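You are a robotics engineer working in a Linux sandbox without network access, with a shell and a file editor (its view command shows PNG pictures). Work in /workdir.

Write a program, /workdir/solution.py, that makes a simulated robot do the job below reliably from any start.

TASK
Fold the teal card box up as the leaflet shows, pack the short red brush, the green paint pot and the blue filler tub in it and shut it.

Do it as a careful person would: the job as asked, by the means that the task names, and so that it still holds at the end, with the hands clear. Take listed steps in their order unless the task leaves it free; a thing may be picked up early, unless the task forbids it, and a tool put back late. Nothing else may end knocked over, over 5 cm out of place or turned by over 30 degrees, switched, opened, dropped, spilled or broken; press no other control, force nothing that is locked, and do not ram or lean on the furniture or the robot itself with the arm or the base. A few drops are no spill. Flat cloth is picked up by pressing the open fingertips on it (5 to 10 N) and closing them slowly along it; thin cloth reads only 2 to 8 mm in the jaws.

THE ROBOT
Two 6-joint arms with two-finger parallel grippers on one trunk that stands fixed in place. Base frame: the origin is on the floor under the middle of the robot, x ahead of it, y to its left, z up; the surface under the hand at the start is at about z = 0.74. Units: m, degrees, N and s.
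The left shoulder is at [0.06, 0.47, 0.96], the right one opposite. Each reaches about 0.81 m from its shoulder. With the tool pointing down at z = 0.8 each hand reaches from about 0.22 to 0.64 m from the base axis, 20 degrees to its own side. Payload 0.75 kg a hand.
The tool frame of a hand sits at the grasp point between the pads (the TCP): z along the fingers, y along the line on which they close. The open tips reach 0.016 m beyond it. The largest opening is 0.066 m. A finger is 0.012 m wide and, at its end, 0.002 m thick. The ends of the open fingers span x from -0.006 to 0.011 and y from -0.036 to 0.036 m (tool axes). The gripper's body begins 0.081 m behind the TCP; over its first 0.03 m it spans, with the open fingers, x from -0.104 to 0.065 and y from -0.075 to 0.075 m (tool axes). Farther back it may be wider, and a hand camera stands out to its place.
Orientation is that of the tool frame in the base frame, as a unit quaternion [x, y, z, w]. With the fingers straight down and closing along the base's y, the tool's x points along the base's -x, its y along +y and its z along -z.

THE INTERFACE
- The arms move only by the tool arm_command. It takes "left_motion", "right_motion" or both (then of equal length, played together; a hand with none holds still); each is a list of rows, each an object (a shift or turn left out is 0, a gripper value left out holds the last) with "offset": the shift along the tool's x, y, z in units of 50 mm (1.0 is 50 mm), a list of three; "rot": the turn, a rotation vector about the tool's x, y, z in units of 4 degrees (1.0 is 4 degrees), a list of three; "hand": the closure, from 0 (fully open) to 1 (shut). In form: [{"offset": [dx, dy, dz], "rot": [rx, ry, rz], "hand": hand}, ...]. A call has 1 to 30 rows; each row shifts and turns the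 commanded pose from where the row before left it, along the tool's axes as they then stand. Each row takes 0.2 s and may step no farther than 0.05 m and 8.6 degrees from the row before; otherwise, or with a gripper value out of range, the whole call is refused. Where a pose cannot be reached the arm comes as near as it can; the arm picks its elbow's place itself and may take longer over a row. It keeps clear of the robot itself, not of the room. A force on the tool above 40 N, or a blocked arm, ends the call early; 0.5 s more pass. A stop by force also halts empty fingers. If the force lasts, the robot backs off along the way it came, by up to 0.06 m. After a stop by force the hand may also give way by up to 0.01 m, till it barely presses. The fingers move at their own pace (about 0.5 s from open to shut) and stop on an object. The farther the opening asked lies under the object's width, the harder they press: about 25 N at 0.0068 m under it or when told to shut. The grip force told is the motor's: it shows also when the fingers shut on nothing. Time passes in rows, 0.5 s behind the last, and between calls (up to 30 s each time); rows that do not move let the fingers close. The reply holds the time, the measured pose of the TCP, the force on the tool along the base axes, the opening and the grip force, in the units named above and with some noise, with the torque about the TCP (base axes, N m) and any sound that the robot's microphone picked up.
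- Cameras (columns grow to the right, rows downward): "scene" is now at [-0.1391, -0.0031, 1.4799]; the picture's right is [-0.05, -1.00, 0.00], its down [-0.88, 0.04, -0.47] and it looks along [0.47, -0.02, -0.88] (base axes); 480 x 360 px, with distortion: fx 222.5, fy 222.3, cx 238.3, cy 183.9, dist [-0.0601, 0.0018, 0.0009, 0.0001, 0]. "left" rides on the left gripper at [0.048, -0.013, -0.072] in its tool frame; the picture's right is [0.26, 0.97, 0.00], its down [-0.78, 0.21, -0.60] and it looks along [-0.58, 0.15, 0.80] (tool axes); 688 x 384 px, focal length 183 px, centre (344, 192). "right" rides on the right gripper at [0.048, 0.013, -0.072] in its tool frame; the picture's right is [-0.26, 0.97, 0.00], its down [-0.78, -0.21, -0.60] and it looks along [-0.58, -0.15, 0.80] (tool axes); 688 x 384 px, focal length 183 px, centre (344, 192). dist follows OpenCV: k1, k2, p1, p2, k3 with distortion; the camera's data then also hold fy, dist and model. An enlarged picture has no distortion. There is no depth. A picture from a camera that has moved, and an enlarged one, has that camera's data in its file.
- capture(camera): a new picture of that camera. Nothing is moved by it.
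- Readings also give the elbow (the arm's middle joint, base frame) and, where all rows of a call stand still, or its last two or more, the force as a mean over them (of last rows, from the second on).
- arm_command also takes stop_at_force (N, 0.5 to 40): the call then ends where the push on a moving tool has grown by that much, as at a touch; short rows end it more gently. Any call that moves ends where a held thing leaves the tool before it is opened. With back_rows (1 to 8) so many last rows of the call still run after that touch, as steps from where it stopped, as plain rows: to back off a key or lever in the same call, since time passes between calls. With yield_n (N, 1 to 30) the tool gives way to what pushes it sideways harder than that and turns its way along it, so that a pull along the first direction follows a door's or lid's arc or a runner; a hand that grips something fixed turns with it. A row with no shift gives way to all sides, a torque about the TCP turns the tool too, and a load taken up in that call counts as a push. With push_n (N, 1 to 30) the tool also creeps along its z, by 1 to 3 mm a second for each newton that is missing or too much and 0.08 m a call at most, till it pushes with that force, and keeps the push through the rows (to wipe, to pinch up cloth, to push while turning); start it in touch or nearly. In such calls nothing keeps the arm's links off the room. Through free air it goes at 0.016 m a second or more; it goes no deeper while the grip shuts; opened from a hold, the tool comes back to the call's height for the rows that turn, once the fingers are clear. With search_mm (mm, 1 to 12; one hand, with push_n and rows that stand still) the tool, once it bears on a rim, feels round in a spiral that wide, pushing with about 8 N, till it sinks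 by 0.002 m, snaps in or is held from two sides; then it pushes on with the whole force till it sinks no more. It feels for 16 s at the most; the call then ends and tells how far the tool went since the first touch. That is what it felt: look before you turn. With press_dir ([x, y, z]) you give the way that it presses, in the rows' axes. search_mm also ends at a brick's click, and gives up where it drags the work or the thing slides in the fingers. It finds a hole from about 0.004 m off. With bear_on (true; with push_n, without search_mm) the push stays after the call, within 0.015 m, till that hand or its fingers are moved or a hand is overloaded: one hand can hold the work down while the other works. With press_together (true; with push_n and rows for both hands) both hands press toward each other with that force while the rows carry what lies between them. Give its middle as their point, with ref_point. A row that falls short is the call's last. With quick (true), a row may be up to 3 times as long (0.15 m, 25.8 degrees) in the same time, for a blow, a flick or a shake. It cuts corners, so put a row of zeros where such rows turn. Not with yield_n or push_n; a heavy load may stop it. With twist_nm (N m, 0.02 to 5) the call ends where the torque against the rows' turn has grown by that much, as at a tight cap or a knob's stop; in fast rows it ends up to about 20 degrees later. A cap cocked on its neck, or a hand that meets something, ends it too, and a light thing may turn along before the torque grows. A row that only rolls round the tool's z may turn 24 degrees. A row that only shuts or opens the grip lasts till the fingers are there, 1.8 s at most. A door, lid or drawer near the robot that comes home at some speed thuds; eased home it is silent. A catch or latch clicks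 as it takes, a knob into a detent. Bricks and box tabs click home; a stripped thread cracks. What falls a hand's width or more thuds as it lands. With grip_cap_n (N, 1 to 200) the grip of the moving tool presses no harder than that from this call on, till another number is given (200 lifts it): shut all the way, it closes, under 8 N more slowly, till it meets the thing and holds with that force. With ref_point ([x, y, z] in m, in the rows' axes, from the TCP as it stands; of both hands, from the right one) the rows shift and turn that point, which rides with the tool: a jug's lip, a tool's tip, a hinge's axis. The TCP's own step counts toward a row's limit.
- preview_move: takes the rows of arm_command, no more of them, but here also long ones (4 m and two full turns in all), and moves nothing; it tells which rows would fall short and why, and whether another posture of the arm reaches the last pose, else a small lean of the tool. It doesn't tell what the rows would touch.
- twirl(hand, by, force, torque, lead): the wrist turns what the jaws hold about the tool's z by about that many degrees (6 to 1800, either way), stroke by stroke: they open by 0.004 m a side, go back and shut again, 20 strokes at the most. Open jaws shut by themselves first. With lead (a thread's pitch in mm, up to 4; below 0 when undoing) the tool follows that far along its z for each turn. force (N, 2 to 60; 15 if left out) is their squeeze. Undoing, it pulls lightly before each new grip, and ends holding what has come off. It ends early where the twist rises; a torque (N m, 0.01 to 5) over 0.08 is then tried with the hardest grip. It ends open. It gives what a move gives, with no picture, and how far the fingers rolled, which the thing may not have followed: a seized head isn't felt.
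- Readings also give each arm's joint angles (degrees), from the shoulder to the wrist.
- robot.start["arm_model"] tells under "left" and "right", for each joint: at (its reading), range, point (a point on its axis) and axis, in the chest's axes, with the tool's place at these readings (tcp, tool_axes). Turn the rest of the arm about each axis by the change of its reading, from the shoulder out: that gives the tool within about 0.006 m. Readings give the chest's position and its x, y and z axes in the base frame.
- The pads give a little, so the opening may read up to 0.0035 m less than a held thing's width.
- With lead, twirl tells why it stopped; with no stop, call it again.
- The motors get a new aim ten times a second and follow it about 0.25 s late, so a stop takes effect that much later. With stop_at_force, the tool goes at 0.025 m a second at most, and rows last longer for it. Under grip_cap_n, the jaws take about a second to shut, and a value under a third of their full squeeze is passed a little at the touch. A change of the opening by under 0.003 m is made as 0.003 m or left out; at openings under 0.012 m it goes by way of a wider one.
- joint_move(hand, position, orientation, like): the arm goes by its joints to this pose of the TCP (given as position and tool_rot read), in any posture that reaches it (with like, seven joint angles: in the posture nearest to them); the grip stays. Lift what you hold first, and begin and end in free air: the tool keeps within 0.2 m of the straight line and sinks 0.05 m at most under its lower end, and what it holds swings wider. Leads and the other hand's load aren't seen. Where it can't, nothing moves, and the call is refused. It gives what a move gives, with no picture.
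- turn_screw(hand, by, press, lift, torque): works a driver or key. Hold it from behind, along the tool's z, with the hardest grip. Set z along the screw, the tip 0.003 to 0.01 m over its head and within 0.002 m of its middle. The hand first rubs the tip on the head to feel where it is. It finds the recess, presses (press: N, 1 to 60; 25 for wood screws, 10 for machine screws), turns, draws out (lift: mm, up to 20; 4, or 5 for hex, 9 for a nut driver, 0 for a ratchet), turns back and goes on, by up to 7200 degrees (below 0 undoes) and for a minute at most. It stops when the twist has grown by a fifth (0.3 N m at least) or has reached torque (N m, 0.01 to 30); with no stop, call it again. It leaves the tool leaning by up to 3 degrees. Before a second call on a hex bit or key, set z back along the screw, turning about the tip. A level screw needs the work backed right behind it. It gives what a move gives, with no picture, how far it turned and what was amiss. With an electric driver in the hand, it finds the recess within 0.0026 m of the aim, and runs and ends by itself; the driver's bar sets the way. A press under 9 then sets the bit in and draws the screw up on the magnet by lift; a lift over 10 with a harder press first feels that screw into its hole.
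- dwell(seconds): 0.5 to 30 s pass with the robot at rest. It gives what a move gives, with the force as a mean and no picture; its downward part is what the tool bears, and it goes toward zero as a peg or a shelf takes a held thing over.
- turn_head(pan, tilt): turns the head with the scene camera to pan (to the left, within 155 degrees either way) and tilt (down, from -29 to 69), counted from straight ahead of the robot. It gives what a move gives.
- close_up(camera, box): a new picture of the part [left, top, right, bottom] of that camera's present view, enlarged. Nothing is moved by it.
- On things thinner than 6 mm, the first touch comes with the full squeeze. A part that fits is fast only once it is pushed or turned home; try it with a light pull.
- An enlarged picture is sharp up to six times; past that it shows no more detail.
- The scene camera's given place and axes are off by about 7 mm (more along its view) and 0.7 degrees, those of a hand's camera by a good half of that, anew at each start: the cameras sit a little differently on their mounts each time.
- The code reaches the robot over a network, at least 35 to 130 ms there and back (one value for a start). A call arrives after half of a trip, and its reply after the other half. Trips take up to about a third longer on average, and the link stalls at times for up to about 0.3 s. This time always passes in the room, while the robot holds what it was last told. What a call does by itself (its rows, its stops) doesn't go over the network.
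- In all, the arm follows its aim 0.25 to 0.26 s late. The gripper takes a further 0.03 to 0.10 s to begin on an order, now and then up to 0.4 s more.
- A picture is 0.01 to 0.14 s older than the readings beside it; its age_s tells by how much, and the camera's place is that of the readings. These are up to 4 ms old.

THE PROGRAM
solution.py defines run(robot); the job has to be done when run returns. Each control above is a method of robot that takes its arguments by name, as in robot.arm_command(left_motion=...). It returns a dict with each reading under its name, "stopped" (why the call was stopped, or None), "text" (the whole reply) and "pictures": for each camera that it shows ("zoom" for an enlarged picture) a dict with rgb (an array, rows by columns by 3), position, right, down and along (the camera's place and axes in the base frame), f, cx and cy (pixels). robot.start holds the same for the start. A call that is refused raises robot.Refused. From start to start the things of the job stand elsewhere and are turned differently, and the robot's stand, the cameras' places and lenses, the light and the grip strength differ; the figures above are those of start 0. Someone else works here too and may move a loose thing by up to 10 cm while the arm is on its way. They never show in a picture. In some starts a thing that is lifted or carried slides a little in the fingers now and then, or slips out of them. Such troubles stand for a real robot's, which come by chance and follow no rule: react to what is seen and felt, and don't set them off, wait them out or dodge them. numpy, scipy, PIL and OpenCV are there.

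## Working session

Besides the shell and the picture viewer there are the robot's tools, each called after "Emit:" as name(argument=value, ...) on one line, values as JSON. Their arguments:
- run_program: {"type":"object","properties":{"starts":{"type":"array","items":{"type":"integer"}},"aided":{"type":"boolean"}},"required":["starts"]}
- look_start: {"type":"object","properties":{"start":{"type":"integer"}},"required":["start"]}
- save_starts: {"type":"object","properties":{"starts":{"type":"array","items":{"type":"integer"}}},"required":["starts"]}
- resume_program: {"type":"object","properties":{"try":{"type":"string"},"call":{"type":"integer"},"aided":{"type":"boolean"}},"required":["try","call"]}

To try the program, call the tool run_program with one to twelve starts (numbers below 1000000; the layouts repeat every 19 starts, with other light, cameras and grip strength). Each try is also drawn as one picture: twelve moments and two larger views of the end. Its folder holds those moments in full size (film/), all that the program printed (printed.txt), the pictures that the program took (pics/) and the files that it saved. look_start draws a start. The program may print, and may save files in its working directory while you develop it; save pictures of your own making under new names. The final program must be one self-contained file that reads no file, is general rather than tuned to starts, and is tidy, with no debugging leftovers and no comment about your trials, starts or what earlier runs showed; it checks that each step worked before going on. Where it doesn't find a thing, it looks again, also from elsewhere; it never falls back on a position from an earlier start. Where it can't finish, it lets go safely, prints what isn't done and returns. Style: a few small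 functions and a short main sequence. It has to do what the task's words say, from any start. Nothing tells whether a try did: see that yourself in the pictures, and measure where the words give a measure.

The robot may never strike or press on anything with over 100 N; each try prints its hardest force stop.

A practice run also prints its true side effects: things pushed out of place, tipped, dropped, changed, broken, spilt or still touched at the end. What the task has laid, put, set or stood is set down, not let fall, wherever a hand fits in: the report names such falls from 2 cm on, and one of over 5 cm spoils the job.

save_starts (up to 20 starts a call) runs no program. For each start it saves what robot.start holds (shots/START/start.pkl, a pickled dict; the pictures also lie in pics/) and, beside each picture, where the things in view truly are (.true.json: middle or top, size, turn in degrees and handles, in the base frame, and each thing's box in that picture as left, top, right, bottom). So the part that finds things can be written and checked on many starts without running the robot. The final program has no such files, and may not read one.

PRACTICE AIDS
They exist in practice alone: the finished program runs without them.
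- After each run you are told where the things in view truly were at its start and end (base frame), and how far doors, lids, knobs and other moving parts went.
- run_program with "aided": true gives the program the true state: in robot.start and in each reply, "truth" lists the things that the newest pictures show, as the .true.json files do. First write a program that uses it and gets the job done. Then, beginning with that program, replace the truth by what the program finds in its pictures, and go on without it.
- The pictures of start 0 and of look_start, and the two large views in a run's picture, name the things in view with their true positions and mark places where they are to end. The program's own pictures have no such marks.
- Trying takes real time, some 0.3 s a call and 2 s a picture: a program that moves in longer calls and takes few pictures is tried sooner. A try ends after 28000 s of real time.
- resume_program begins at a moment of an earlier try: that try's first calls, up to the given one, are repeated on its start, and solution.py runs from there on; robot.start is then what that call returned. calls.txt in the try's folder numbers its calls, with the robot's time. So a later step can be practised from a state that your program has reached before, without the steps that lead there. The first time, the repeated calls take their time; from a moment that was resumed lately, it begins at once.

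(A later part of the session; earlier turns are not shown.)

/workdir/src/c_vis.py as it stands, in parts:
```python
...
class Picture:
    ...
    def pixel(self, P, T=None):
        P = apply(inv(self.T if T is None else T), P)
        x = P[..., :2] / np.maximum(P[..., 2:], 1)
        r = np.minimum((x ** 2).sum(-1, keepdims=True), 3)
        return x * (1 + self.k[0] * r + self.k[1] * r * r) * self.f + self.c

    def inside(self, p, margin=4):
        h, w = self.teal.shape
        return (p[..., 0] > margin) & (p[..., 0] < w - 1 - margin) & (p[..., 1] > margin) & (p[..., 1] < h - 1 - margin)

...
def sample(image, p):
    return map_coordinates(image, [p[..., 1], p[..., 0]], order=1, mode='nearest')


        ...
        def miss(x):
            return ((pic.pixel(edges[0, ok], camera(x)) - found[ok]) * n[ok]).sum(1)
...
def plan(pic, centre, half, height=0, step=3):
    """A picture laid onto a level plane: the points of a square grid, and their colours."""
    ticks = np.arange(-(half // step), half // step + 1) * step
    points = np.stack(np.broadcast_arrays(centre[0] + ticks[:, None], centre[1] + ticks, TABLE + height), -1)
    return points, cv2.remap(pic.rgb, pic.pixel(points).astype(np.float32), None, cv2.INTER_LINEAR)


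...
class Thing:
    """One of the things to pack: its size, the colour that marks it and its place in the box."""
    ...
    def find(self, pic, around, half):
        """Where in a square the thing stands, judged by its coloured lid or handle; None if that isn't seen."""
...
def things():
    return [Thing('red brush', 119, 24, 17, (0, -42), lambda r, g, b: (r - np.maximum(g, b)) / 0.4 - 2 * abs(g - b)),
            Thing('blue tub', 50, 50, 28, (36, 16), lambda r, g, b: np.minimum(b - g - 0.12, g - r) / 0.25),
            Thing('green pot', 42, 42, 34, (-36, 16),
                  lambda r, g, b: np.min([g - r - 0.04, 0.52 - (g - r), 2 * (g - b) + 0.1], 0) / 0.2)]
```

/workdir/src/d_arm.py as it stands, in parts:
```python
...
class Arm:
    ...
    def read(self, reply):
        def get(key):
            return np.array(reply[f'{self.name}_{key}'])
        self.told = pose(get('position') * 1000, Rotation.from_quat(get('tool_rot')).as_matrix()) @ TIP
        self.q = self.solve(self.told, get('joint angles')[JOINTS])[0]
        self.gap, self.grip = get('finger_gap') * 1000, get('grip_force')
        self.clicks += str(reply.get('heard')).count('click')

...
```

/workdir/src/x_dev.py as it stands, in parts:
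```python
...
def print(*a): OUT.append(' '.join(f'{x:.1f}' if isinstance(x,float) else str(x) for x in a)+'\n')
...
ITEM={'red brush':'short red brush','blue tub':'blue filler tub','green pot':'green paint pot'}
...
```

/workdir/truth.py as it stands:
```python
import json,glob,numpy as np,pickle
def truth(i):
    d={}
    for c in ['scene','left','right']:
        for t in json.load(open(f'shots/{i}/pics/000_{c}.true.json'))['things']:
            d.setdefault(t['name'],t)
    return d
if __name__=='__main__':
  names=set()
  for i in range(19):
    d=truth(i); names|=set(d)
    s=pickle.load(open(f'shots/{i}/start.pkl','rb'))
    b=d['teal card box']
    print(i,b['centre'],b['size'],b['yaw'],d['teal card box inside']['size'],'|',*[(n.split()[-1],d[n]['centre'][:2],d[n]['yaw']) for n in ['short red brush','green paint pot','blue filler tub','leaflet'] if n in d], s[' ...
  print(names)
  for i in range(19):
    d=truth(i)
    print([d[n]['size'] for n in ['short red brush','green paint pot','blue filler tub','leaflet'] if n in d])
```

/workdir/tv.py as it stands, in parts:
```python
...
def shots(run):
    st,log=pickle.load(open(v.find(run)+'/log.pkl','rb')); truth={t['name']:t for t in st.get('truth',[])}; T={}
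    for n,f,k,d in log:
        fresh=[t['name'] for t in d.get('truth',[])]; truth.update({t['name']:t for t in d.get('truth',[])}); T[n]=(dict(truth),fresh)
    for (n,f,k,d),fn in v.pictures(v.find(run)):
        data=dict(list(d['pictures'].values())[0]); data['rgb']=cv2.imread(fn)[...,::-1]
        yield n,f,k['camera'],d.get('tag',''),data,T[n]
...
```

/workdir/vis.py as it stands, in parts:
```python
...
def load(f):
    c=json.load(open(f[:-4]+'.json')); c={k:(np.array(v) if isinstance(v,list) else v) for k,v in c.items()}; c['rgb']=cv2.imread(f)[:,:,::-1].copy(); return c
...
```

```bash
cd /workdir && cat dry.py; cat tv.py; cat v
```

```text
#!/usr/bin/env python3
"""dry.py start [-v]: kinematic run of solution.py with clearance checks per call"""
import sys,pickle,numpy as np
from scipy.spatial import cKDTree
from scipy.spatial.transform import Rotation
import solution as S
from truth import truth
def cube(x,y,s,d=8):
    g=[np.linspace(a,b,max(2,int((b-a)/d)+1)) for a,b in (x,y,s)]; P=np.stack(np.meshgrid(*g,indexing='ij'),-1)
    m=np.ones(P.shape[:3],bool); m[1:-1,1:-1,1:-1]=0; return P[m]*[1,1,-1]
def body(side): return np.vstack([cube((-25,25),(-75,75),(97,125)),cube((15,63),(-25-13*side,25-13*side),(72,115)),cube((-107,0),(-25,25),(122,170)),cube((-30,30),(-35,35),(125,240))])
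BODY={1:body(1),-1:body(-1)}
def fingers(gap):
    P=[]
    for s in np.arange(0,97,4.):
        w=min(5+.3*s,25); t=min(2+.38*s,30)
        for x in np.linspace(-w,w,5):
            for y in (0,t): P+=[(x,gap/2+y,-s),(x,-gap/2-y,-s)]
    return np.array(P)
def box_cloud(box):
    out={}
    for n,(_,_,_,o) in S.PANELS.items():
        o=np.array(o,np.float32); g=np.stack(np.meshgrid(np.arange(o[:,0].min(),o[:,0].max(),5),np.arange(o[:,1].min(),o[:,1].max(),5)),-1).reshape(-1,2)
        g=np.array([p for p in g if S.cv2.pointPolygonTest(o,(float(p[0]),float(p[1])),False)>=0]+[a+(b-a)*t for a,b in zip(o,np.roll(o,1,0)) for t in np.linspace(0,1,20)])
        out[n]=np.c_[g,np.full(len(g),1.4)]
    return out
CLOUD=box_cloud(None)
class Fake:
    Refused=RuntimeError
    def __init__(s,n):
        s.start=pickle.load(open(f'shots/{n}/start.pkl','rb')); s.start['truth']=list(truth(n).values()); s.steps=[]; s.t=0; s.arms={}; s.gap={'left':66,'right':66}; s.n=0
    def reply(s):
        r={'stopped':None,'time_s':s.t,'text':''}
        for n,a in s.arms.items():
            T=a.chain(a.aimed)[0]@S.inv(S.TIP)
            r.update({n+'_position':T[:3,3]/1000,n+'_tool_rot':Rotation.from_matrix(T[:3,:3]).as_quat(),n+'_joint angles':np.insert(a.aimed,2,0),n+'_finger_gap':max(s.gap[n],HELD[n])/1000,n+'_contact_force':[0,0,0],n+'_grip_force':0})
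        return r
    def arm_command(s,**k):
        s.t+=0.7+0.2*max(len(v) for a,v in k.items() if a.endswith('motion'))
        if s.steps:
            W={}
            def low(k,v,info=''):
                if k not in W or v<W[k][0]: W[k]=(v,info)
            box=DEV[0].box; cl={n:S.apply(box.panel(n),P) for n,P in CLOUD.items()}; names=np.concatenate([[n]*len(P) for n,P in cl.items()]); tree=cKDTree(np.vstack(list(cl.values())))
            for a,T,gap,q in s.steps[::-1][::1 if len(s.steps)<8 else 3][::-1]:
                if gap is not None: s.gap[a.name]=gap
                B=S.apply(T,BODY[a.side]); F=S.apply(T,fingers(s.gap[a.name])); o=s.arms['left' if a.name=='right' else 'right']; O=S.apply(o.goal,np.vstack([BODY[o.side],fingers(s.gap[o.name])])); A=np.vstack([B,F])
                low('hands',cKDTree(O).query(A)[0].min()); low('platform',np.maximum(A[:,0]-175,A[:,2]-833).min()); low('table',B[:,2].min()-740)
                dd,ii=tree.query(B); low('body-box',dd.min(),names[ii[dd.argmin()]])
                for t in DEV[0].things:
                    if t.T is not None and t is not DEV[0].carried: low('thing',np.maximum(np.linalg.norm(A[:,None,:2]-t.spine(t.T),axis=-1).min(1)-t.width/2,A[:,2]-t.T[2,3]-t.height).min(),t.name)
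                dd,ii=STAND.query(A); low('leaflet',dd.min(),str(STAND.data[ii[dd.argmin()]].round()))
                low('reach',600-np.linalg.norm(T[:3,3]-216*T[:3,2]-[60,470*a.side,960])); low('J5',min(q[4],126-q[4])); low('J46',175-max(abs(q[3]),abs(q[5]))); low('maxx',600-A[A[:,2]<900,0].max(initial=0))
            lim=dict(hands=11,platform=18,table=15,reach=8,J5=13,J46=8,maxx=-999,thing=5,leaflet=14); lim['body-box']=8
            bad={k:v for k,v in W.items() if v[0]<lim[k] or '-v' in sys.argv}
            import inspect
            if bad: S.print('  !!',a.name,'/'.join(f'{f.function}:{f.lineno}' for f in inspect.stack()[3:8] if f.function not in('follow','against','ensure','work','act','<module>')),' '.join(f'{k}={v[0]:.0f}{v[1]}' for k,v in bad.items()),'q',q.round())
        for a,T,gap,q in s.steps:
            if gap is not None: s.gap[a.name]=gap
        s.steps=[]; return s.reply()
    def joint_move(s,**k): s.t+=2; return s.reply()
    def turn_head(s,**k): return s.reply()
    def dwell(s,seconds): s.t+=seconds; return s.reply()
    def capture(s,camera): return {'pictures':{camera:s.start['pictures'][camera]}}
    def close_up(s,camera,box): return {'pictures':{'zoom':s.start['pictures'][camera]}}
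DEV=[]; N=int(sys.argv[1]); fake=Fake(N); S.RESUME=None; S.STOP=99; TR=truth(N); HELD={'left':0,'right':0}
def stand(x,y,yaw):
    P=[(-85+150*t,v,265*t) for t in np.linspace(0,1,50) for v in np.linspace(-210,210,70)]+[(-85+a*162+b*107,v,195*b) for a in np.linspace(0,1,25) for b in np.linspace(0,1-a,25) for v in(-120,120)]+[(u,v,2) for u in np.linspace(-96,96,20) for v in np.linspace(-210,210,60)]
    return S.apply(S.on_table(x,y,yaw+90),P)
LF=pickle.load(open('stands.pkl','rb')).get(N%19,{}).get(False,(700,50,-90))
STAND=cKDTree(np.vstack([stand(*LF),stand(*{17:(582,-330),5:(580,-530),9:(578,-530),4:(626,-360)}.get(N%19,(LF[0]-20,-450)),90)]))
old=S.Arm.command_for
def cf(a,step):
    r=old(a,step); fake.steps.append((a,step.T,step.gap,a.aimed)); return r
S.Arm.command_for=cf
D=S.Dev
def bearings(d):
    fake.arms={'left':d.L,'right':d.R}; d.clear_hands(); d.box.T=S.true_box(TR).T; pic=S.Picture(fake.start['pictures']['scene']); fit=S.locate_camera(pic,pic.T,d.box,(8,5,3,2,2))
    if fit: pic.T=fit[0]
    d.near,d.left=S.table_edges(pic); S.print('edges',d.near,d.left)
    for t in d.things: q=TR[S.ITEM[t.name]]; t.T=S.on_table(*np.array(q['centre'][:2])*1000,q['yaw'])
D.get_bearings=bearings
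for n in 'look rep snap mark find'.split(): setattr(D,n,lambda *a,**k:None)
D.inspect=lambda d,*n:d.box.angle[n[0]]; S.measure=lambda *a:None; S.Thing.find=lambda *a:None; S.Arm.picture=S.Arm.find_mount=lambda a:None; S.Arm.calibrate=lambda a,b:a.views.append(0)
_c,_g,_a=D.carry,D.grip_wall,D.astride
def carry(d,thing,T,nod,to):
    S.print('   carry',thing.name,T[:2,3],S.heading(T[:3,0]),'nod',nod,'->',to[:2,3]); HELD['left']=thing.width-1; d.carried=thing; _c(d,thing,T,nod,to); d.carried=None; thing.T=to; HELD['left']=0
def grip(d,arm,*a): HELD[arm.name]=3; h=_g(d,arm,*a); HELD[arm.name]=0; return h
def astride(d,arm,wall,lid,*a):
    d.box.angle.update({'back wall':max(wall,41),'lid':lid}); return _a(d,arm,wall,lid,*a)
D.carry,D.grip_wall,D.astride,D.carried=carry,grip,astride,None
d=D(fake); DEV.append(d); fake.arms={'left':d.L,'right':d.R}
try: S.work(d)
except Exception:
    import traceback; S.print(traceback.format_exc()[-700:])
O=[l for l in S.OUT if not l.startswith(('left e','right e','hand sees','span'))]; O=[l for l,m in zip(O,O[1:]+['==']) if not(l.strip().startswith('==') and not m.startswith('  !!'))]
print('#####',N); print(''.join(l for l in dict.fromkeys(O) if '-c' in sys.argv or not l.startswith(('   carry','edges')))[:2500],'time',round(fake.t))
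import sys,pickle,glob,json,cv2,time,numpy as np,importlib.machinery
exec(''.join(open(f).read() for f in sorted(glob.glob('/workdir/src/*.py'))).replace('def print(*a)','def print_(*a)'))
v=importlib.machinery.SourceFileLoader('v','v').load_module()
def shots(run):
    st,log=pickle.load(open(v.find(run)+'/log.pkl','rb')); truth={t['name']:t for t in st.get('truth',[])}; T={}
    for n,f,k,d in log:
        fresh=[t['name'] for t in d.get('truth',[])]; truth.update({t['name']:t for t in d.get('truth',[])}); T[n]=(dict(truth),fresh)
    for (n,f,k,d),fn in v.pictures(v.find(run)):
        data=dict(list(d['pictures'].values())[0]); data['rgb']=cv2.imread(fn)[...,::-1]
        yield n,f,k['camera'],d.get('tag',''),data,T[n]
def draw(pic,box,data,name='pics/m.png',s=2):
    im=cv2.resize(np.ascontiguousarray(data['rgb'][...,::-1]),None,fx=s,fy=s,interpolation=cv2.INTER_CUBIC); e=box.edges(pic.T[:3,3]); ok,f,n=teal_ends(pic,pic.T,e,2)
    for p,o in zip(pic.pixel(e[0]),ok): cv2.circle(im,tuple(((p+.5)*s).astype(int).tolist()),1,(0,0,255) if o else (0,255,255),-1)
    if name: cv2.imwrite(name,im)
    return im
#!/usr/bin/env python3
# v run cols scale callnumbers/tags...
import sys,glob,os,pickle,cv2,numpy as np
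def pictures(run):
    st,log=pickle.load(open(run+'/log.pkl','rb'))
    fs=sorted([f for f in glob.glob(run+'/pics/*.png') if not os.path.basename(f).startswith('000')],key=lambda f:int(os.path.basename(f).split('_')[0]))
    ls=[l for l in log if l[1] in('capture','close_up')]
    return list(zip(ls,fs[len(fs)-len(ls):]))
def find(r): return sorted(glob.glob('runs/*'))[-1] if r=='last' else sorted(glob.glob(f'runs/{r}*'))[-1]
if __name__=='__main__':
    run=find(sys.argv[1]); cols,scale=int(sys.argv[2]),float(sys.argv[3]); sel=sys.argv[4:]; T=[]
    for (n,f,k,d),fn in pictures(run):
        cam='z' if f=='close_up' else k['camera'][0]
        if any(s in(str(n),d['tag'],d['tag']+':'+cam,cam,'all') for s in sel):
            i=cv2.imread(fn); i=cv2.resize(i,None,fx=scale,fy=scale,interpolation=cv2.INTER_AREA)
            for c,w in((0,3),((0,255,255),1)): cv2.putText(i,f"{n} {d['tag']}",(4,16),0,.5,c,w)
            T.append(i)
    h,w=max(i.shape[0] for i in T),max(i.shape[1] for i in T); T=[np.pad(i,((0,h-i.shape[0]),(0,w-i.shape[1]),(0,0))) for i in T]
    while len(T)%cols: T.append(T[0]*0)
    cv2.imwrite('pics/m.png',np.vstack([np.hstack(T[i:i+cols]) for i in range(0,len(T),cols)])); print(run,len(T))
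```

Emit:
run_program(starts=[17,3], aided=true)

```text
start 17: the program ran to its end; ended at 885 s after 453 calls; force stops 0; side effects: none; picture: runs/059_start17/film.png
truly, at the start (base frame, m): teal card box middle [0.345, -0.006, 0.741], turned 164.0 degrees; short red brush middle [0.398, 0.197, 0.749], turned -150.0 degrees; teal card box inside top [0.345, -0.008, 0.743], turned 164.0 degrees; green paint pot middle [0.378, 0.315, 0.757], turned 104.0 degrees; blue filler tub middle [0.299, 0.372, 0.754], turned -104.0 degrees; leaflet middle [0.592, 0.241, 0.873], turned -86.0 degrees; teal card box inner wall middle [0.389, 0.149, 0.741], turned to -0.0 degrees (shut 90.0, open 0.0); teal card box wall top middle [0.382, 0.124, 0.741], turned to -0.0 degrees (shut 90.0, open 0.0); teal card box right front ear middle [0.27, 0.131, 0.741], turned to 0.0 degrees (shut 90.0, open 0.0); teal card box right side middle [0.24, 0.023, 0.741], turned to 0.0 degrees (shut 90.0, open 0.0); teal card box front wall middle [0.375, 0.099, 0.741], turned to -0.0 degrees (shut 90.0, open 0.0); teal card box right back ear middle [0.211, -0.081, 0.741], turned to 0.0 degrees (shut 90.0, open 0.0); teal card box back wall middle [0.316, -0.111, 0.741], turned to -0.0 degrees (shut 90.0, open 0.0); teal card box left side middle [0.451, -0.036, 0.741], turned to 0.0 degrees (shut 90.0, open 0.0); teal card box left back ear middle [0.421, -0.14, 0.741], turned to 0.0 degrees (shut 90.0, open 0.0); teal card box right lid wing middle [0.192, -0.188, 0.741], turned to 0.0 degrees (shut 90.0, open 0.0)
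truly, at the end (base frame, m): teal card box middle [0.358, 0.018, 0.741], turned -180.0 degrees; short red brush middle [0.358, -0.023, 0.751], turned -178.0 degrees; teal card box inside top [0.358, 0.016, 0.743], turned -180.0 degrees; green paint pot middle [0.321, 0.034, 0.76], turned 104.0 degrees; blue filler tub middle [0.393, 0.036, 0.757], turned -103.0 degrees; teal card box lid flap middle [0.359, -0.214, 0.894], turned to 84.2 degrees (shut 90.0, open 0.0); teal card box right lid wing middle [0.269, -0.156, 0.839], turned to 63.8 degrees (shut 90.0, open 0.0); teal card box lid middle [0.359, -0.164, 0.826], turned to 0.1 degrees (shut 90.0, open 0.0); teal card box left lid wing middle [0.45, -0.155, 0.839], turned to 60.0 degrees (shut 90.0, open 0.0); leaflet middle [0.585, -0.331, 0.873], turned 89.0 degrees; leaflet middle [0.592, 0.241, 0.873], turned -86.0 degrees; teal card box wall top middle [0.357, 0.101, 0.787], turned to 82.4 degrees (shut 90.0, open 0.0); teal card box front wall middle [0.357, 0.105, 0.764], turned to 89.4 degrees (shut 90.0, open 0.0); teal card box right front ear middle [0.299, 0.101, 0.764], turned to 89.6 degrees (shut 90.0, open 0.0); teal card box inner wall middle [0.357, 0.098, 0.765], turned to 96.6 degrees (shut 90.0, open 0.0); teal card box back wall middle [0.358, -0.086, 0.757], turned to 41.5 degrees (shut 90.0, open 0.0)
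truly, parts that move: teal card box inner wall turns from 90 (shut) to 0 (open) degrees: -0 at the start, -0 to 109.4 on the way, 96.6 at the end; teal card box wall top turns from 90 (shut) to 0 (open) degrees: -0 at the start, -0 to 98.1 on the way, 82.4 at the end; teal card box right front ear turns from 90 (shut) to 0 (open) degrees: 0 at the start, -44.5 to 149.5 on the way, 89.6 at the end; teal card box right side turns from 90 (shut) to 0 (open) degrees: 0 at the start, 0 to 150.6 on the way, 89.7 at the end; teal card box front wall turns from 90 (shut) to 0 (open) degrees: -0 at the start, -0 to 90.1 on the way, 89.4 at the end; teal card box right back ear turns from 90 (shut) to 0 (open) degrees: 0 at the start, -44.5 to 151.1 on the way, 89.5 at the end; teal card box back wall turns from 90 (shut) to 0 (open) degrees: -0 at the start, -0.7 to 41.5 on the way, 41.5 at the end; teal card box left side turns from 90 (shut) to 0 (open) degrees: 0 at the start, 0 to 151.7 on the way, 89.8 at the end

start 3: the program ran to its end; ended at 1114 s after 541 calls; force stops 0; side effects: none; picture: runs/059_start3/film.png
truly, at the start (base frame, m): teal card box middle [0.482, -0.206, 0.741], turned 152.0 degrees; short red brush middle [0.455, 0.165, 0.748], turned 23.0 degrees; teal card box inside top [0.481, -0.207, 0.743], turned 152.0 degrees; green paint pot middle [0.558, 0.084, 0.757], turned 127.0 degrees; blue filler tub middle [0.55, 0.297, 0.754], turned -21.0 degrees; teal card box right side middle [0.385, -0.155, 0.741], turned to 0.0 degrees (shut 90.0, open 0.0); teal card box right front ear middle [0.437, -0.056, 0.741], turned to -0.0 degrees (shut 90.0, open 0.0); teal card box right back ear middle [0.335, -0.252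, 0.741], turned to 0.0 degrees (shut 90.0, open 0.0); teal card box front wall middle [0.533, -0.109, 0.741], turned to -0.0 degrees (shut 90.0, open 0.0); teal card box back wall middle [0.431, -0.303, 0.741], turned to -0.0 degrees (shut 90.0, open 0.0); teal card box wall top middle [0.545, -0.086, 0.741], turned to -0.0 degrees (shut 90.0, open 0.0); teal card box inner wall middle [0.556, -0.064, 0.741], turned to 0.0 degrees (shut 90.0, open 0.0); teal card box left side middle [0.578, -0.257, 0.741], turned to 0.0 degrees (shut 90.0, open 0.0); teal card box right lid wing middle [0.293, -0.351, 0.741], turned to 0.0 degrees (shut 90.0, open 0.0); teal card box left front ear middle [0.63, -0.158, 0.741], turned to -0.0 degrees (shut 90.0, open 0.0); teal card box lid middle [0.383, -0.395, 0.741], turned to 0.0 degrees (shut 90.0, open 0.0)
truly, at the end (base frame, m): teal card box middle [0.389, 0.01, 0.741], turned -177.0 degrees; short red brush middle [0.389, -0.039, 0.755], turned 5.0 degrees; teal card box inside top [0.389, 0.008, 0.743], turned -177.0 degrees; green paint pot middle [0.362, 0.012, 0.76], turned 126.0 degrees; blue filler tub middle [0.426, 0.022, 0.757], turned -21.0 degrees; teal card box lid flap middle [0.4, -0.225, 0.89], turned to 84.6 degrees (shut 90.0, open 0.0); teal card box right lid wing middle [0.307, -0.17, 0.837], turned to 62.6 degrees (shut 90.0, open 0.0); teal card box lid middle [0.397, -0.173, 0.823], turned to -0.6 degrees (shut 90.0, open 0.0); teal card box left lid wing middle [0.487, -0.162, 0.837], turned to 61.5 degrees (shut 90.0, open 0.0); teal card box wall top middle [0.385, 0.093, 0.787], turned to 82.5 degrees (shut 90.0, open 0.0); teal card box right front ear middle [0.327, 0.091, 0.765], turned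 to 89.6 degrees (shut 90.0, open 0.0); teal card box front wall middle [0.385, 0.097, 0.764], turned to 89.4 degrees (shut 90.0, open 0.0); teal card box inner wall middle [0.385, 0.09, 0.765], turned to 96.5 degrees (shut 90.0, open 0.0); teal card box back wall middle [0.394, -0.094, 0.756], turned to 40.5 degrees (shut 90.0, open 0.0); teal card box right back ear middle [0.331, -0.078, 0.764], turned to 85.4 degrees (shut 90.0, open 0.0); teal card box left back ear middle [0.454, -0.07, 0.764], turned to 92.0 degrees (shut 90.0, open 0.0)
truly, parts that move: teal card box right side turns from 90 (shut) to 0 (open) degrees: 0 at the start, -0.1 to 144.2 on the way, 88.9 at the end; teal card box right front ear turns from 90 (shut) to 0 (open) degrees: -0 at the start, -22.8 to 145 on the way, 89.6 at the end; teal card box right back ear turns from 90 (shut) to 0 (open) degrees: 0 at the start, -22.8 to 144.5 on the way, 85.4 at the end; teal card box front wall turns from 90 (shut) to 0 (open) degrees: -0 at the start, -0 to 90.5 on the way, 89.4 at the end; teal card box back wall turns from 90 (shut) to 0 (open) degrees: -0 at the start, -0.2 to 41.6 on the way, 40.5 at the end; teal card box wall top turns from 90 (shut) to 0 (open) degrees: -0 at the start, -0 to 98.4 on the way, 82.5 at the end; teal card box inner wall turns from 90 (shut) to 0 (open) degrees: 0 at the start, 0 to 103.9 on the way, 96.5 at the end; teal card box left side turns from 90 (shut) to 0 (open) degrees: 0 at the start, 0 to 155.3 on the way, 90.1 at the end
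```

```bash
cd /workdir && ./sm 059
```

```text
#### runs/059_start17
1(6.8)  2(33.0)
    == 2 putting the red brush aside t 33.0 3(122.6) fS=90(89) fF=-25(-22) fB=-24(-22);  4(184.3) nS=89(89) nF=-21(-22) nB=-21(-22);  5(261.6) fF=84(86) nF=85(88);  6(334.2) F=48(47);  7(377.2) one; one; F=87(89);  8(421.1) fB=90(88) nB=90(90);  9(492.6) fW=63(60);  10(569.3) nW=62(64);  11(648.3) FL=82(84);  12(715.8) B=42(41);  13(772.1)  14(793.0)  15(813.6)
    packing the green pot: finding the green pot
    packing the green pot: finding the green pot
    Traceback (most recent call last):
    File "solution.py", line 1514, in run
    try: work(d); print('ALL DONE',d.state())
    ~~~~^^^
    File "solution.py", line 1407, in work
    job.pack(thing)
    ~~~~~~~~^^^^^^^
    File "solution.py", line 1375, in pack
    self.ensure(f'packing the {thing.name}', act, done)
    ~~~~~~~~~~~^^^^^^^^^^^^^^^^^^^^^^^^^^^^^^^^^^^^^^^^
    File "solution.py", line 1481, in ensure
    try: Job.ensure(s,what,act,done,min(tries,TRIES))
    ~~~~~~~~~~^^^^^^^^^^^^^^^^^^^^^^^^^^^^^^^^^^
    File "solution.py", line 726, in ensure
    raise Trouble(what)
    <run_path>.Trouble: packing the green pot
    end t 884.9 calls 453 
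#### runs/059_start3
1(5.8)  2(32.8)
    == 2 putting the red brush aside t 32.8
    == 2 putting the green pot aside t 62.9 3(162.0) fS=92(91) fF=-31(-28) fB=-32(-28);  4(222.2) nS=84(86) nF=-9(-10) nB=-9(-10);  5(281.2) fF=85(87) nF=83(86);  6(355.4) F=48(48);  7(400.0) F=87(89);  8(446.1) fB=95(93) nB=87(86);  9(520.4) fW=63(62);  10(599.2)
    [311] look err [ 0.8  0.6 -0.4] moved [-17.9  -3.7   1.8]
    folding the near wing up: the fingertip slips off the edge nW=6(0); nW=0(1); nW=60(63);  11(825.5) FL=83(85);  12(895.2) B=42(42);  13(953.4)  14(976.1)  15(998.2)
    [481] find err green pot [28.8  4.6]
    [488] find err green pot [30.7 -7.5]
    hand sees green pot None yaw -60.0 nod 0.0
    [499] find err green pot [29.8 -6.8]
    hand sees green pot None yaw 40.0 nod 0.8
    [508] find err green pot [30.3 -7.9]
    hand sees green pot None yaw 40.0 nod 0.9
    packing the green pot: finding the green pot
    Traceback (most recent call last):
    File "solution.py", line 1514, in run
    try: work(d); print('ALL DONE',d.state())
    ~~~~^^^
    File "solution.py", line 1407, in work
    job.pack(thing)
    ~~~~~~~~^^^^^^^
    File "solution.py", line 1375, in pack
    self.ensure(f'packing the {thing.name}', act, done)
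    ~~~~~~~~~~~^^^^^^^^^^^^^^^^^^^^^^^^^^^^^^^^^^^^^^^^
    File "solution.py", line 1481, in ensure
    try: Job.ensure(s,what,act,done,min(tries,TRIES))
    ~~~~~~~~~~^^^^^^^^^^^^^^^^^^^^^^^^^^^^^^^^^^
    File "solution.py", line 726, in ensure
    raise Trouble(what)
    <run_path>.Trouble: packing the green pot
    end t 1114.3 calls 541 
```

```bash
cd /workdir && python3 - <<'E'
exec(open('tv.py').read())
for r in '059_start17','059_start3':
    print([(n,cam[0]) for n,f,cam,tag,data,t in shots(r) if tag=='15'])
E
grep -n "" runs/059_start3/out.txt | sed -n '/== 10/,/== 11/p' | cut -c1-190
```

```text
[(397, 's'), (398, 's'), (400, 'l'), (404, 's'), (409, 's'), (410, 's'), (412, 'l'), (414, 'l'), (416, 'l'), (418, 's'), (419, 's'), (421, 'l'), (423, 'l'), (425, 'l'), (427, 's'), (428, 's'), (430, 'l'), (432, 'l'), (434, 'l'), (436, 's'), (437, 's'), (439, 'l'), (441, 'l'), (443, 'l'), (445, 's'), (446, 's'), (448, 'l'), (450, 'l'), (452, 'l')]
[(465, 's'), (466, 's'), (468, 'l'), (472, 's'), (477, 's'), (478, 's'), (480, 'l'), (482, 's'), (483, 's'), (485, 'l'), (487, 'l'), (490, 'l'), (492, 'l'), (494, 's'), (496, 'l'), (498, 'l'), (501, 'l'), (503, 's'), (505, 'l'), (507, 'l'), (510, 'l'), (515, 's'), (516, 's'), (518, 'l'), (520, 'l'), (522, 'l'), (524, 's'), (525, 's'), (527, 'l'), (529, 'l'), (531, 'l'), (533, 's'), (534, 's'), (536, 'l'), (538, 'l'), (540, 'l')]
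105:== 10 folding the near wing up t 599.2
106:[283] . gripped box [385.2  77.9   0.2] [-0.2  0.   0.7] F=90 | gap 8.4 err [ 0.  -1.8 -1.6] F [-0.  1.  0.]
107:[290] . pinned box [378.1  89.5  -0.2] [-0.  -0.   1.6]  | gap 58.3 err [ 0.6 -4.3  1.3] F [ -1.   2. -20.]
108:[293] . touch box [377.9  89.5  -0.1] [-0.  -0.   1.6] nW=0 | gap 64.4 err [ 1.7 -3.6 -0.2] F [ 21.   9. -17.]
109:[294] . up 95 [-0.5 22. ] box [374.8  90.3   0.1] [ 0.  -0.1  2.1] nW=1 | gap 61.9 err [35.2 -7.3 12.4] F [ 3.  3. -5.]
110:[294] . held 95 [-0.5 22. ] box [374.8  90.3   0.1] [ 0.  -0.1  2.1] nW=1 | gap 61.9 err [35.2 -7.3 12.4] F [ 3.  3. -5.]
111:[296] . off box [374.8  90.3   0.1] [ 0.  -0.   2.1] nW=1 | gap 61.9 err [ 2.6 -0.7  2. ] F [  3.   6. -11.]
112:[298] . touch box [373.3  90.8  -0.1] [-0.  -0.   2.6] nW=0 | gap 65.0 err [ 3.3 -4.5  0. ] F [ 21.  10. -20.]
113:[299] . up 104 [-4.3 22.4] box [369.7  91.    0.2] [-0.   0.   3.4] nW=0 | gap 61.9 err [ 38.9 -11.   12.9] F [  5.   7. -11.]
114:[299] . held 104 [-4.3 22.4] box [369.7  91.    0.2] [-0.   0.   3.4] nW=0 | gap 61.9 err [ 38.9 -11.   12.9] F [  5.   7. -11.]
115:[301] . off box [369.6  90.8   0.2] [0.  0.  3.3] nW=0 | gap 61.9 err [ 2.2 -0.1  2. ] F [  5.   6. -12.]
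116:[303] . touch box [367.3  91.    0.2] [0.  0.  4.2] nW=0 | gap 65.2 err [ 4.1 -5.1 -0.3] F [ 24.  10. -18.]
117:[304] . up 114 [-8.6 22.8] box [362.1  90.1   0.2] [0. 0. 5.] nW=1 | gap 61.9 err [ 43.1 -13.1  13.7] F [ 1.  4. -6.]
118:[304] . held 114 [-8.6 22.8] box [362.1  90.1   0.2] [0. 0. 5.] nW=1 | gap 61.9 err [ 43.1 -13.1  13.7] F [ 1.  4. -6.]
119:[306] . off box [360.9  89.4   0.2] [ 0.  -0.   4.9] nW=1 | gap 61.9 err [ 2.8 -0.1  1.9] F [  3.   5. -10.]
120:[308] . touch box [355.4  89.5  -0.1] [ 0.  -0.1  6.9] nW=0 | gap 65.4 err [ 6.5 -6.8 -0.6] F [ 24.   9. -14.]
121:[309] . up 116 [-10.1  23.8] box [343.5  85.2   0.2] [ 0.  -0.   6.7] nW=0 | gap 62.1 err [ 44.6 -11.7  14.9] F [ 1.  1. -2.]
122:[309] . held 116 [-10.1  23.8] box [343.5  85.2   0.2] [ 0.  -0.   6.7] nW=0 | gap 62.1 err [ 44.6 -11.7  14.9] F [ 1.  1. -2.]
123:[311] look err [ 0.8  0.6 -0.4] moved [-17.9  -3.7   1.8]
124:[311] . off box [343.1  85.2   0.1] [0.  0.1 6.7] nW=0 | gap 62.1 err [ 3.3 -0.2  1.7] F [-1.  1. -3.]
125:folding the near wing up: the fingertip slips off the edge
126:[316] measured nW=6(0) at [350.8  90.7] 6.6
127:[322] . gripped box [346.4  86.1   0.2] [-0.1 -0.1  8.2] F=90 | gap 8.4 err [ 0.2 -0.6 -2. ] F [-2.  3.  5.]
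128:[329] . pinned box [378.   91.1   0.1] [0.  0.  1.3]  | gap 58.3 err [ 0.4 -4.1  1.1] F [  2.  -3. -26.]
129:[332] . under box [378.   91.1   0.2] [ 0.  -0.   1.3] nW=0 | gap 61.4 err [-2.6 -1.  -0.1] F [14.  4. -9.]
130:[334] . top 116/104 box [377.3  91.3   0.2] [ 0.  -0.   1.6] nW=1 | gap 24.1 err [12.  -4.1  5.2] F [  3.   5. -10.]
131:[335] . top 113 box [377.3  91.3   0.2] [ 0.  -0.   1.6] nW=1 | gap 24.1 err [12.5 -3.2  5.7] F [ 2.  3. -6.]
132:[336] . top 109 box [377.3  91.3   0.2] [ 0.  -0.   1.6] nW=1 | gap 24.1 err [13.9 -3.5  6.5] F [ 2.  4. -8.]
133:[337] . top 106 box [377.3  91.3   0.2] [ 0.  -0.   1.6] nW=1 | gap 24.1 err [13.7 -2.9  6.2] F [ 1.  3. -6.]
134:[345] measured nW=0(1) at [381.7  95.6] 0.5
135:[351] . pinned box [377.4  90.6  -0.1] [ 0.  -0.1  1.6]  | gap 58.3 err [-0.9 -5.4  1.1] F [ -1.   2. -21.]
136:[354] . touch box [376.3  91.1   0.1] [ 0.  -0.1  2. ] nW=1 | gap 64.8 err [ 2.9 -5.5 -0.3] F [ 17.   7. -13.]
137:[355] . up 21 [32.3 10.7] box [374.9  91.8   0.2] [ 0.  -0.   2.7] nW=18 | gap 65.0 err [ 4.2 -5.7 -0.3] F [19.  6. -6.]
138:[356] . held 99 [-2.5 26. ] box [373.6  92.1   0.1] [ 0.  -0.1  3. ] nW=6 | gap 62.1 err [ 35.5 -11.4  11.9] F [  5.   6. -10.]
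139:[358] . off box [373.4  92.1   0.2] [ 0.1 -0.   2.9] nW=6 | gap 62.1 err [ 2.  -2.4  1.3] F [ 1.  2. -2.]
140:[360] . touch box [372.1  92.4   0.1] [ 0.  -0.1  3.5] nW=5 | gap 65.2 err [ 1.7 -5.1 -0.7] F [ 20.   6. -11.]
141:[361] . up 21 [32.9 11.2] box [371.1  93.    0.1] [ 0.1 -0.1  4. ] nW=24 | gap 65.5 err [ 3.8 -5.4  0.5] F [19.  6. -7.]
142:[362] . held 32 [29.6 16.7] box [370.6  93.3   0.1] [-0.  -0.1  4.1] nW=34 | gap 65.4 err [ 5.4 -5.6  2.1] F [ 18.   5. -10.]
143:[364] . off box [370.4  93.3   0.2] [ 0.  -0.   4.2] nW=14 | gap 62.1 err [ 2.6 -2.4  1.8] F [ 3.  4. -7.]
144:[366] . under box [370.3  93.3   0.1] [ 0.1 -0.1  4.3] nW=14 | gap 61.6 err [-3.2 -2.5  0.7] F [13.  3. -7.]
145:[368] . top 101/104 box [367.8  94.6   0.1] [ 0.1 -0.1  5.4] nW=102 | gap 25.8 err [ 3.1 -1.5  2.5] F [ 6.  2. -4.]
146:[369] . top 106 box [367.8  94.6   0.1] [ 0.1 -0.   5.5] nW=107 | gap 25.6 err [ 2.4 -1.8  2.2] F [ 6.  2. -7.]
147:[377] measured nW=60(63) at [372.7  98.4] 4.3
148:== 11 folding the flap up t 825.5
```

```bash
cd /workdir && ./v 059_start17 2 0.9 410 412 414 416 && cp pics/m.png pics/a.png && ./v 059_start3 2 0.9 478 480 483 490
```

```text
runs/059_start17 4
runs/059_start3 4
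```

View /workdir/pics/a.png

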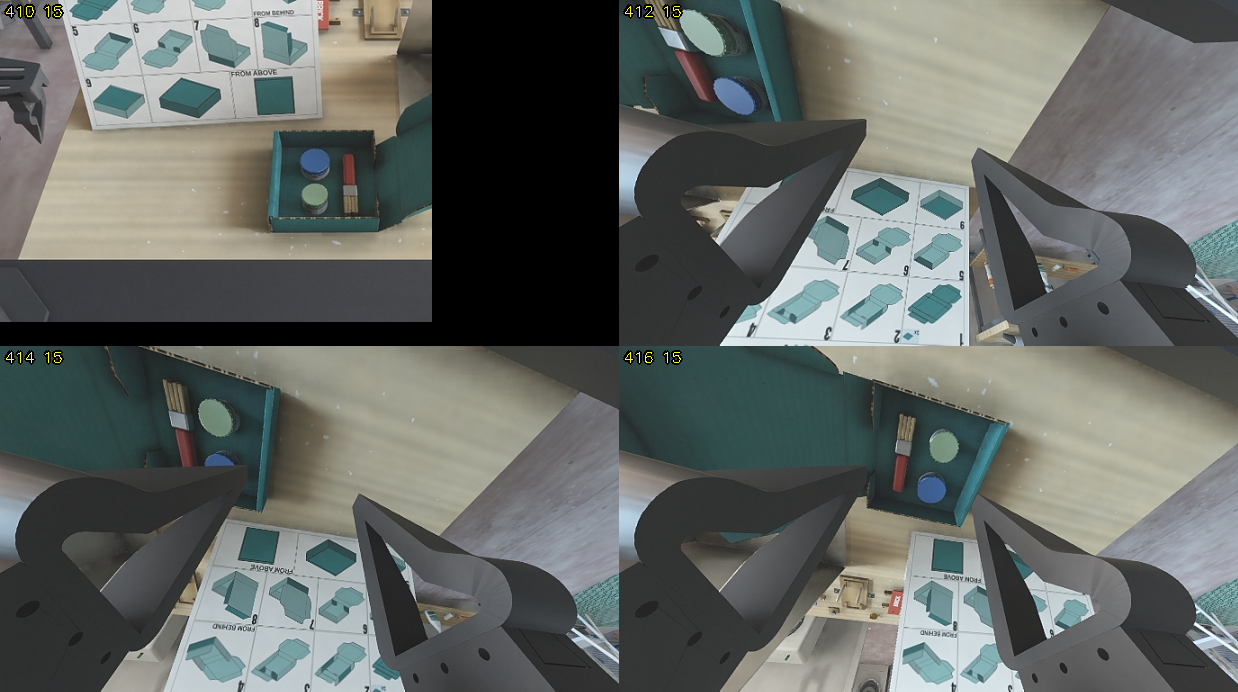

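View /workdir/pics/m.png

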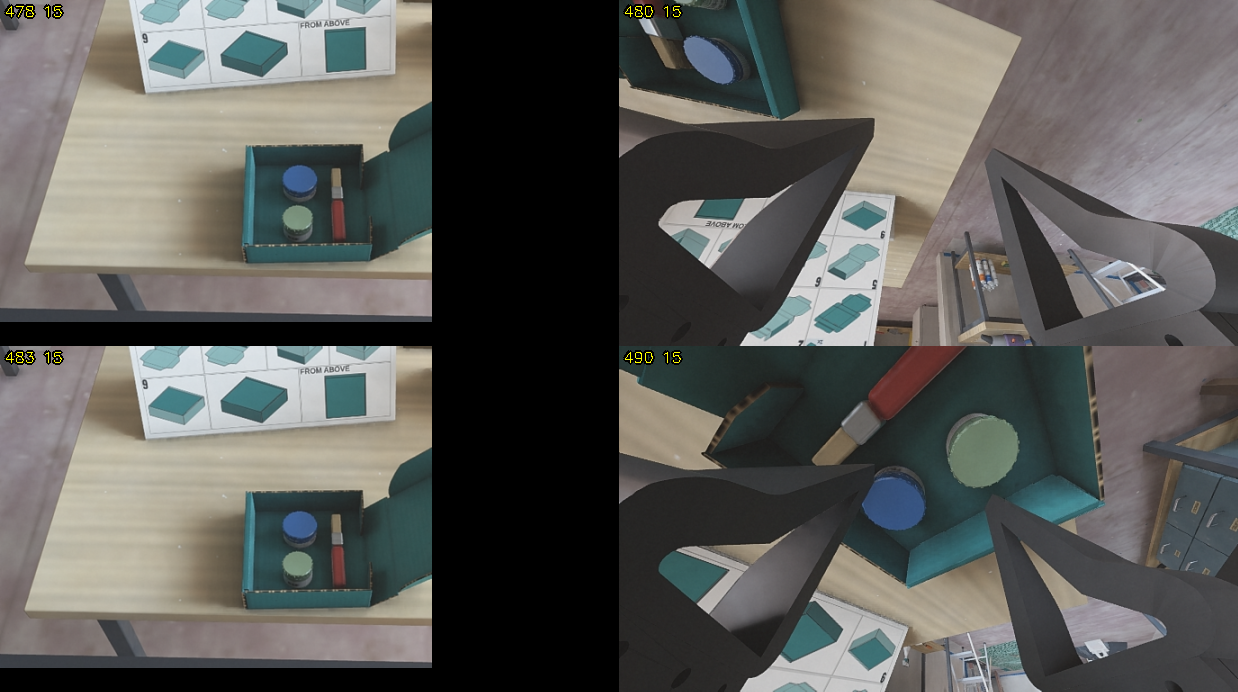

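```bash
cd /workdir && cat truth.py; cat > t3.py <<'E'
exec(open('tv.py').read())
import os
from truth import truth as TRU
def cases():
    for n in range(59):
        st=pickle.load(open(f'shots/{n}/start.pkl','rb')); T=TRU(n)
        for cam in 'scene','left': yield f'S{n}{cam[0]}',cam,st['pictures'][cam],T,list(T)
    for run in sorted(glob.glob('runs/04[7-9]*')+glob.glob('runs/05[05789]*')+glob.glob('runs/06*')):
        run=run[5:]; last={}
        if not os.path.exists(f'runs/{run}/log.pkl'): continue
        for n,f,cam,tag,data,(truth,fresh) in shots(run):
            if cam=='right' or not any(k in fresh for k in ITEM.values()): continue
            key=(tuple(np.round(np.array(data['position'])*50)),round(data['f']/60),round(data['cx']/80),[tuple(np.round(truth[k]['centre'],2)) for k in ITEM.values() if k in truth],tag)
            if key!=last.get(cam): yield f'{run}:{n}{cam[0]}',cam,data,truth,fresh
            last[cam]=key
if __name__=='__main__':
    C=[(a,b,c,{k:d[k] for k in list(ITEM.values())+['teal card box'] if k in d},e) for a,b,c,d,e in cases()]
    pickle.dump(C,open('cases.pkl','wb')); print(len(C))
E
python3 t3.py; cat > t4.py <<'E'
exec(open('tv.py').read())
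C=pickle.load(open('cases.pkl','rb'))
for name,key,h in (('pot','green paint pot',17),('tub','blue filler tub',14)):
  R=[]
  for tag,cam,data,truth,fresh in C:
    if key not in fresh: continue
    pic=Picture(data); c=np.array(truth[key]['centre'])*1000+h*Z
    ring=c+np.array([(a,b,0) for a in(-4,0,4) for b in(-4,0,4)]); p=pic.pixel(ring)
    if not pic.inside(p,8).all(): continue
    col=np.array([sample(pic.rgb[...,i],p) for i in range(3)]).T
    if col.std(0).max()>4: continue
    R.append((tag,*np.median(col,0)))
  A=np.array([r[1:] for r in R]); L=np.log(A+8)
  print(name,len(R)); 
  for lab,x in (('g',A[:,1]),('g-r',L[:,1]-L[:,0]),('g-b',L[:,1]-L[:,2])): print(' ',lab,np.percentile(x,[0,2,5,10,25,50,75,90,95,98,100]).round(2).tolist())
R=[]
for tag,cam,data,truth,fresh in C[::3]:
    pic=Picture(data); m=cv2.erode((pic.tint>0.16).astype(np.uint8),np.ones((7,7)))>0; A=pic.rgb[m]; L=np.log(A+8); A=A[(L[:,2]-L[:,1])<0.25]
    if len(A)>500: R.append(A[np.random.choice(len(A),200)])
A=np.vstack(R); L=np.log(A+8)
for lab,x in (('g',A[:,1]),('g-r',L[:,1]-L[:,0]),('g-b',L[:,1]-L[:,2])): print('teal',lab,np.percentile(x,[0,2,5,10,25,50,75,90,95,98,100]).round(2).tolist())
E
python3 t4.py
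```

```text
import json,glob,numpy as np,pickle
def truth(i):
    d={}
    for c in ['scene','left','right']:
        for t in json.load(open(f'shots/{i}/pics/000_{c}.true.json'))['things']:
            d.setdefault(t['name'],t)
    return d
if __name__=='__main__':
  names=set()
  for i in range(19):
    d=truth(i); names|=set(d)
    s=pickle.load(open(f'shots/{i}/start.pkl','rb'))
    b=d['teal card box']
    print(i,b['centre'],b['size'],b['yaw'],d['teal card box inside']['size'],'|',*[(n.split()[-1],d[n]['centre'][:2],d[n]['yaw']) for n in ['short red brush','green paint pot','blue filler tub','leaflet'] if n in d], s['head pan, tilt'], s['chest position'])
  print(names)
  for i in range(19):
    d=truth(i)
    print([d[n]['size'] for n in ['short red brush','green paint pot','blue filler tub','leaflet'] if n in d])
625
pot 269
  g [45.8, 52.21, 123.79, 142.29, 168.02, 177.12, 189.15, 210.08, 214.14, 221.72, 254.67]
  g-r [-0.06, -0.01, 0.03, 0.15, 0.18, 0.2, 0.22, 0.23, 0.24, 0.27, 0.75]
  g-b [-0.08, -0.05, 0.04, 0.05, 0.08, 0.1, 0.12, 0.14, 0.15, 0.16, 0.17]
tub 269
  g [41.74, 82.12, 90.47, 92.73, 110.88, 125.36, 139.5, 150.88, 158.99, 175.53, 200.96]
  g-r [-0.04, -0.01, 0.24, 0.36, 0.4, 0.51, 0.54, 0.57, 0.58, 0.58, 0.66]
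  g-b [-0.49, -0.46, -0.45, -0.44, -0.43, -0.42, -0.39, -0.37, -0.25, 0.03, 0.11]
teal g [55.1, 67.78, 73.59, 79.27, 114.39, 135.49, 151.87, 172.13, 179.64, 186.54, 239.12]
teal g-r [0.21, 0.37, 0.39, 0.43, 0.51, 0.55, 0.59, 0.62, 0.64, 0.66, 0.78]
teal g-b [-0.25, -0.1, -0.09, -0.09, -0.07, -0.05, -0.03, -0.0, 0.02, 0.03, 0.07]
```

```bash
cd /workdir && cat > t5.py <<'E'
exec(open('tv.py').read())
from multiprocessing import Pool
C=pickle.load(open('cases.pkl','rb'))
T=things()
V={'old':T[2],
 'a':Thing('green pot',42,42,34,None,lambda r,g,b:np.min([g-r-0.04,0.42-(g-r),2*(g-b)+0.08,g-4.4],0)/0.18),
 'b':Thing('green pot',42,42,34,None,lambda r,g,b:np.min([g-r-0.04,0.45-(g-r),2*(g-b)+0.1,g-4.5],0)/0.2),
 'c':Thing('green pot',42,42,34,None,lambda r,g,b:np.min([g-r-0.05,0.42-(g-r),g-b+0.08,g-4.5],0)/0.16),
 'tub':T[1],'brush':T[0]}
def one(c):
    tag,cam,data,truth,fresh=c; pic=Picture(data); out={}
    for k,t in V.items():
        key=ITEM[t.name]
        if key not in truth: continue
        c=np.array(truth[key]['centre'])*1000; p=pic.pixel(c+t.height/2*Z)
        if c[2]>770: continue
        vis=key in fresh and pic.inside(p,25) and sample(pic.rgb.max(-1),p[None])[0]>100
        F=t.find(pic,(340,170),300)
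        out[k]=(tag,vis,None if F is None else np.linalg.norm(F[:2,3]-c[:2]))
    return out
with Pool(8) as P: R=P.map(one,C)
for k in V:
    r=[x[k] for x in R if k in x]; miss=[t for t,v,e in r if v and e is None]; bad=[(t,round(e)) for t,v,e in r if e is not None and e>28 and not t.startswith('S')or e is not None and e>45]
    print(k,'vis',sum(v for t,v,e in r),'found',sum(e is not None for t,v,e in r),'miss',len(miss),[m.replace('start','') for m in miss[:14]],'bad',len(bad),[(a.replace('start',''),b) for a,b in bad[:12]])
E
nproc; time python3 t5.py
```

```text
2
old vis 323 found 296 miss 59 ['S3s', 'S20s', 'S33s', 'S41s', 'S47l', 'S58s', '047_0:19l', '050_0:19l', '057_6:482s', '057_6:490s', '057_6:494s', '057_6:496s', '057_6:506s', '058_1:74l'] bad 32 [('S4s', 263), ('055_6:408s', 355), ('055_6:410s', 353), ('055_6:422s', 351), ('057_6:455s', 367), ('057_6:487s', 40), ('058_1:175s', 232), ('058_1:214s', 425), ('058_17:175s', 232), ('058_17:214s', 425), ('058_3:120s', 337), ('058_3:145s', 334)]
a vis 323 found 311 miss 23 ['S4s', 'S20s', 'S33s', 'S47l', 'S58s', '047_0:19l', '050_0:19l', '050_6:222s', '057_6:482s', '057_6:490s', '057_6:494s', '057_6:496s', '057_6:506s', '058_1:74l'] bad 0 []
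b vis 323 found 301 miss 31 ['S3s', 'S4s', 'S20s', 'S33s', 'S41s', 'S47l', 'S58s', '047_0:19l', '050_0:19l', '050_6:222s', '057_6:482s', '057_6:490s', '057_6:494s', '057_6:496s'] bad 0 []
c vis 323 found 311 miss 23 ['S4s', 'S20s', 'S33s', 'S47l', 'S58s', '047_0:19l', '050_0:19l', '050_6:222s', '057_6:482s', '057_6:490s', '057_6:494s', '057_6:496s', '057_6:506s', '058_1:74l'] bad 0 []
tub vis 335 found 328 miss 11 ['S42l', 'S47l', '050_6:222s', '057_6:482s', '057_6:490s', '057_6:494s', '057_6:496s', '057_6:506s', '058_9:19l', '058_9:92l', '059_3:472s'] bad 7 [('047_6:37l', 31), ('047_6:98l', 44), ('047_6:101l', 28), ('050_6:44l', 31), ('050_6:86l', 43), ('058_3:84l', 44), ('059_3:90l', 46)]
brush vis 331 found 345 miss 24 ['S17l', 'S53l', '047_0:90l', '047_6:19l', '047_6:98l', '050_0:83l', '050_6:19l', '050_6:86l', '050_6:222s', '057_6:482s', '057_6:487s', '057_6:490s', '057_6:494s', '057_6:496s'] bad 9 [('S3s', 51), ('058_3:28l', 42), ('059_3:5s', 48), ('059_3:487l', 60), ('059_3:498l', 61), ('059_3:507l', 61), ('059_3:520l', 61), ('059_3:529l', 61), ('059_3:538l', 62)]
real	0m35.334s
user	1m7.940s
sys	0m0.848s
```

```bash
cd /workdir && cat > t6.py <<'E'
exec(open('tv.py').read())
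C={c[0]:c for c in pickle.load(open('cases.pkl','rb'))}
t=Thing('green pot',42,42,34,None,lambda r,g,b:np.min([g-r-0.04,0.42-(g-r),2*(g-b)+0.08,g-4.4],0)/0.18)
T=[]
for tag,cam,data,truth,fresh in C.values():
    key=ITEM[t.name]
    if key not in truth or tag.startswith('057_start6:4') or tag.startswith('057_start6:5'): continue
    pic=Picture(data); c=np.array(truth[key]['centre'])*1000; p=pic.pixel(c+t.height/2*Z)
    vis=key in fresh and pic.inside(p,25) and sample(pic.rgb.max(-1),p[None])[0]>100 and c[2]<770
    if vis and t.find(pic,c,100) is None:
        P,rgb=plan(pic,c,75,29,1); m=np.clip(t.colour(*np.moveaxis(np.log(rgb+8),-1,0)),0,1)
        im=np.vstack([rgb[...,::-1],np.repeat(m[...,None]*255,3,2)]).astype(np.uint8); cv2.putText(im,tag.replace('start',''),(2,12),0,.45,(0,0,255),1); T.append(im)
while len(T)%9: T.append(T[0]*0)
cv2.imwrite('pics/m.png',np.vstack([np.hstack(T[i:i+9]) for i in range(0,len(T),9)]))
E
python3 t6.py
```

```text
(no output)
```

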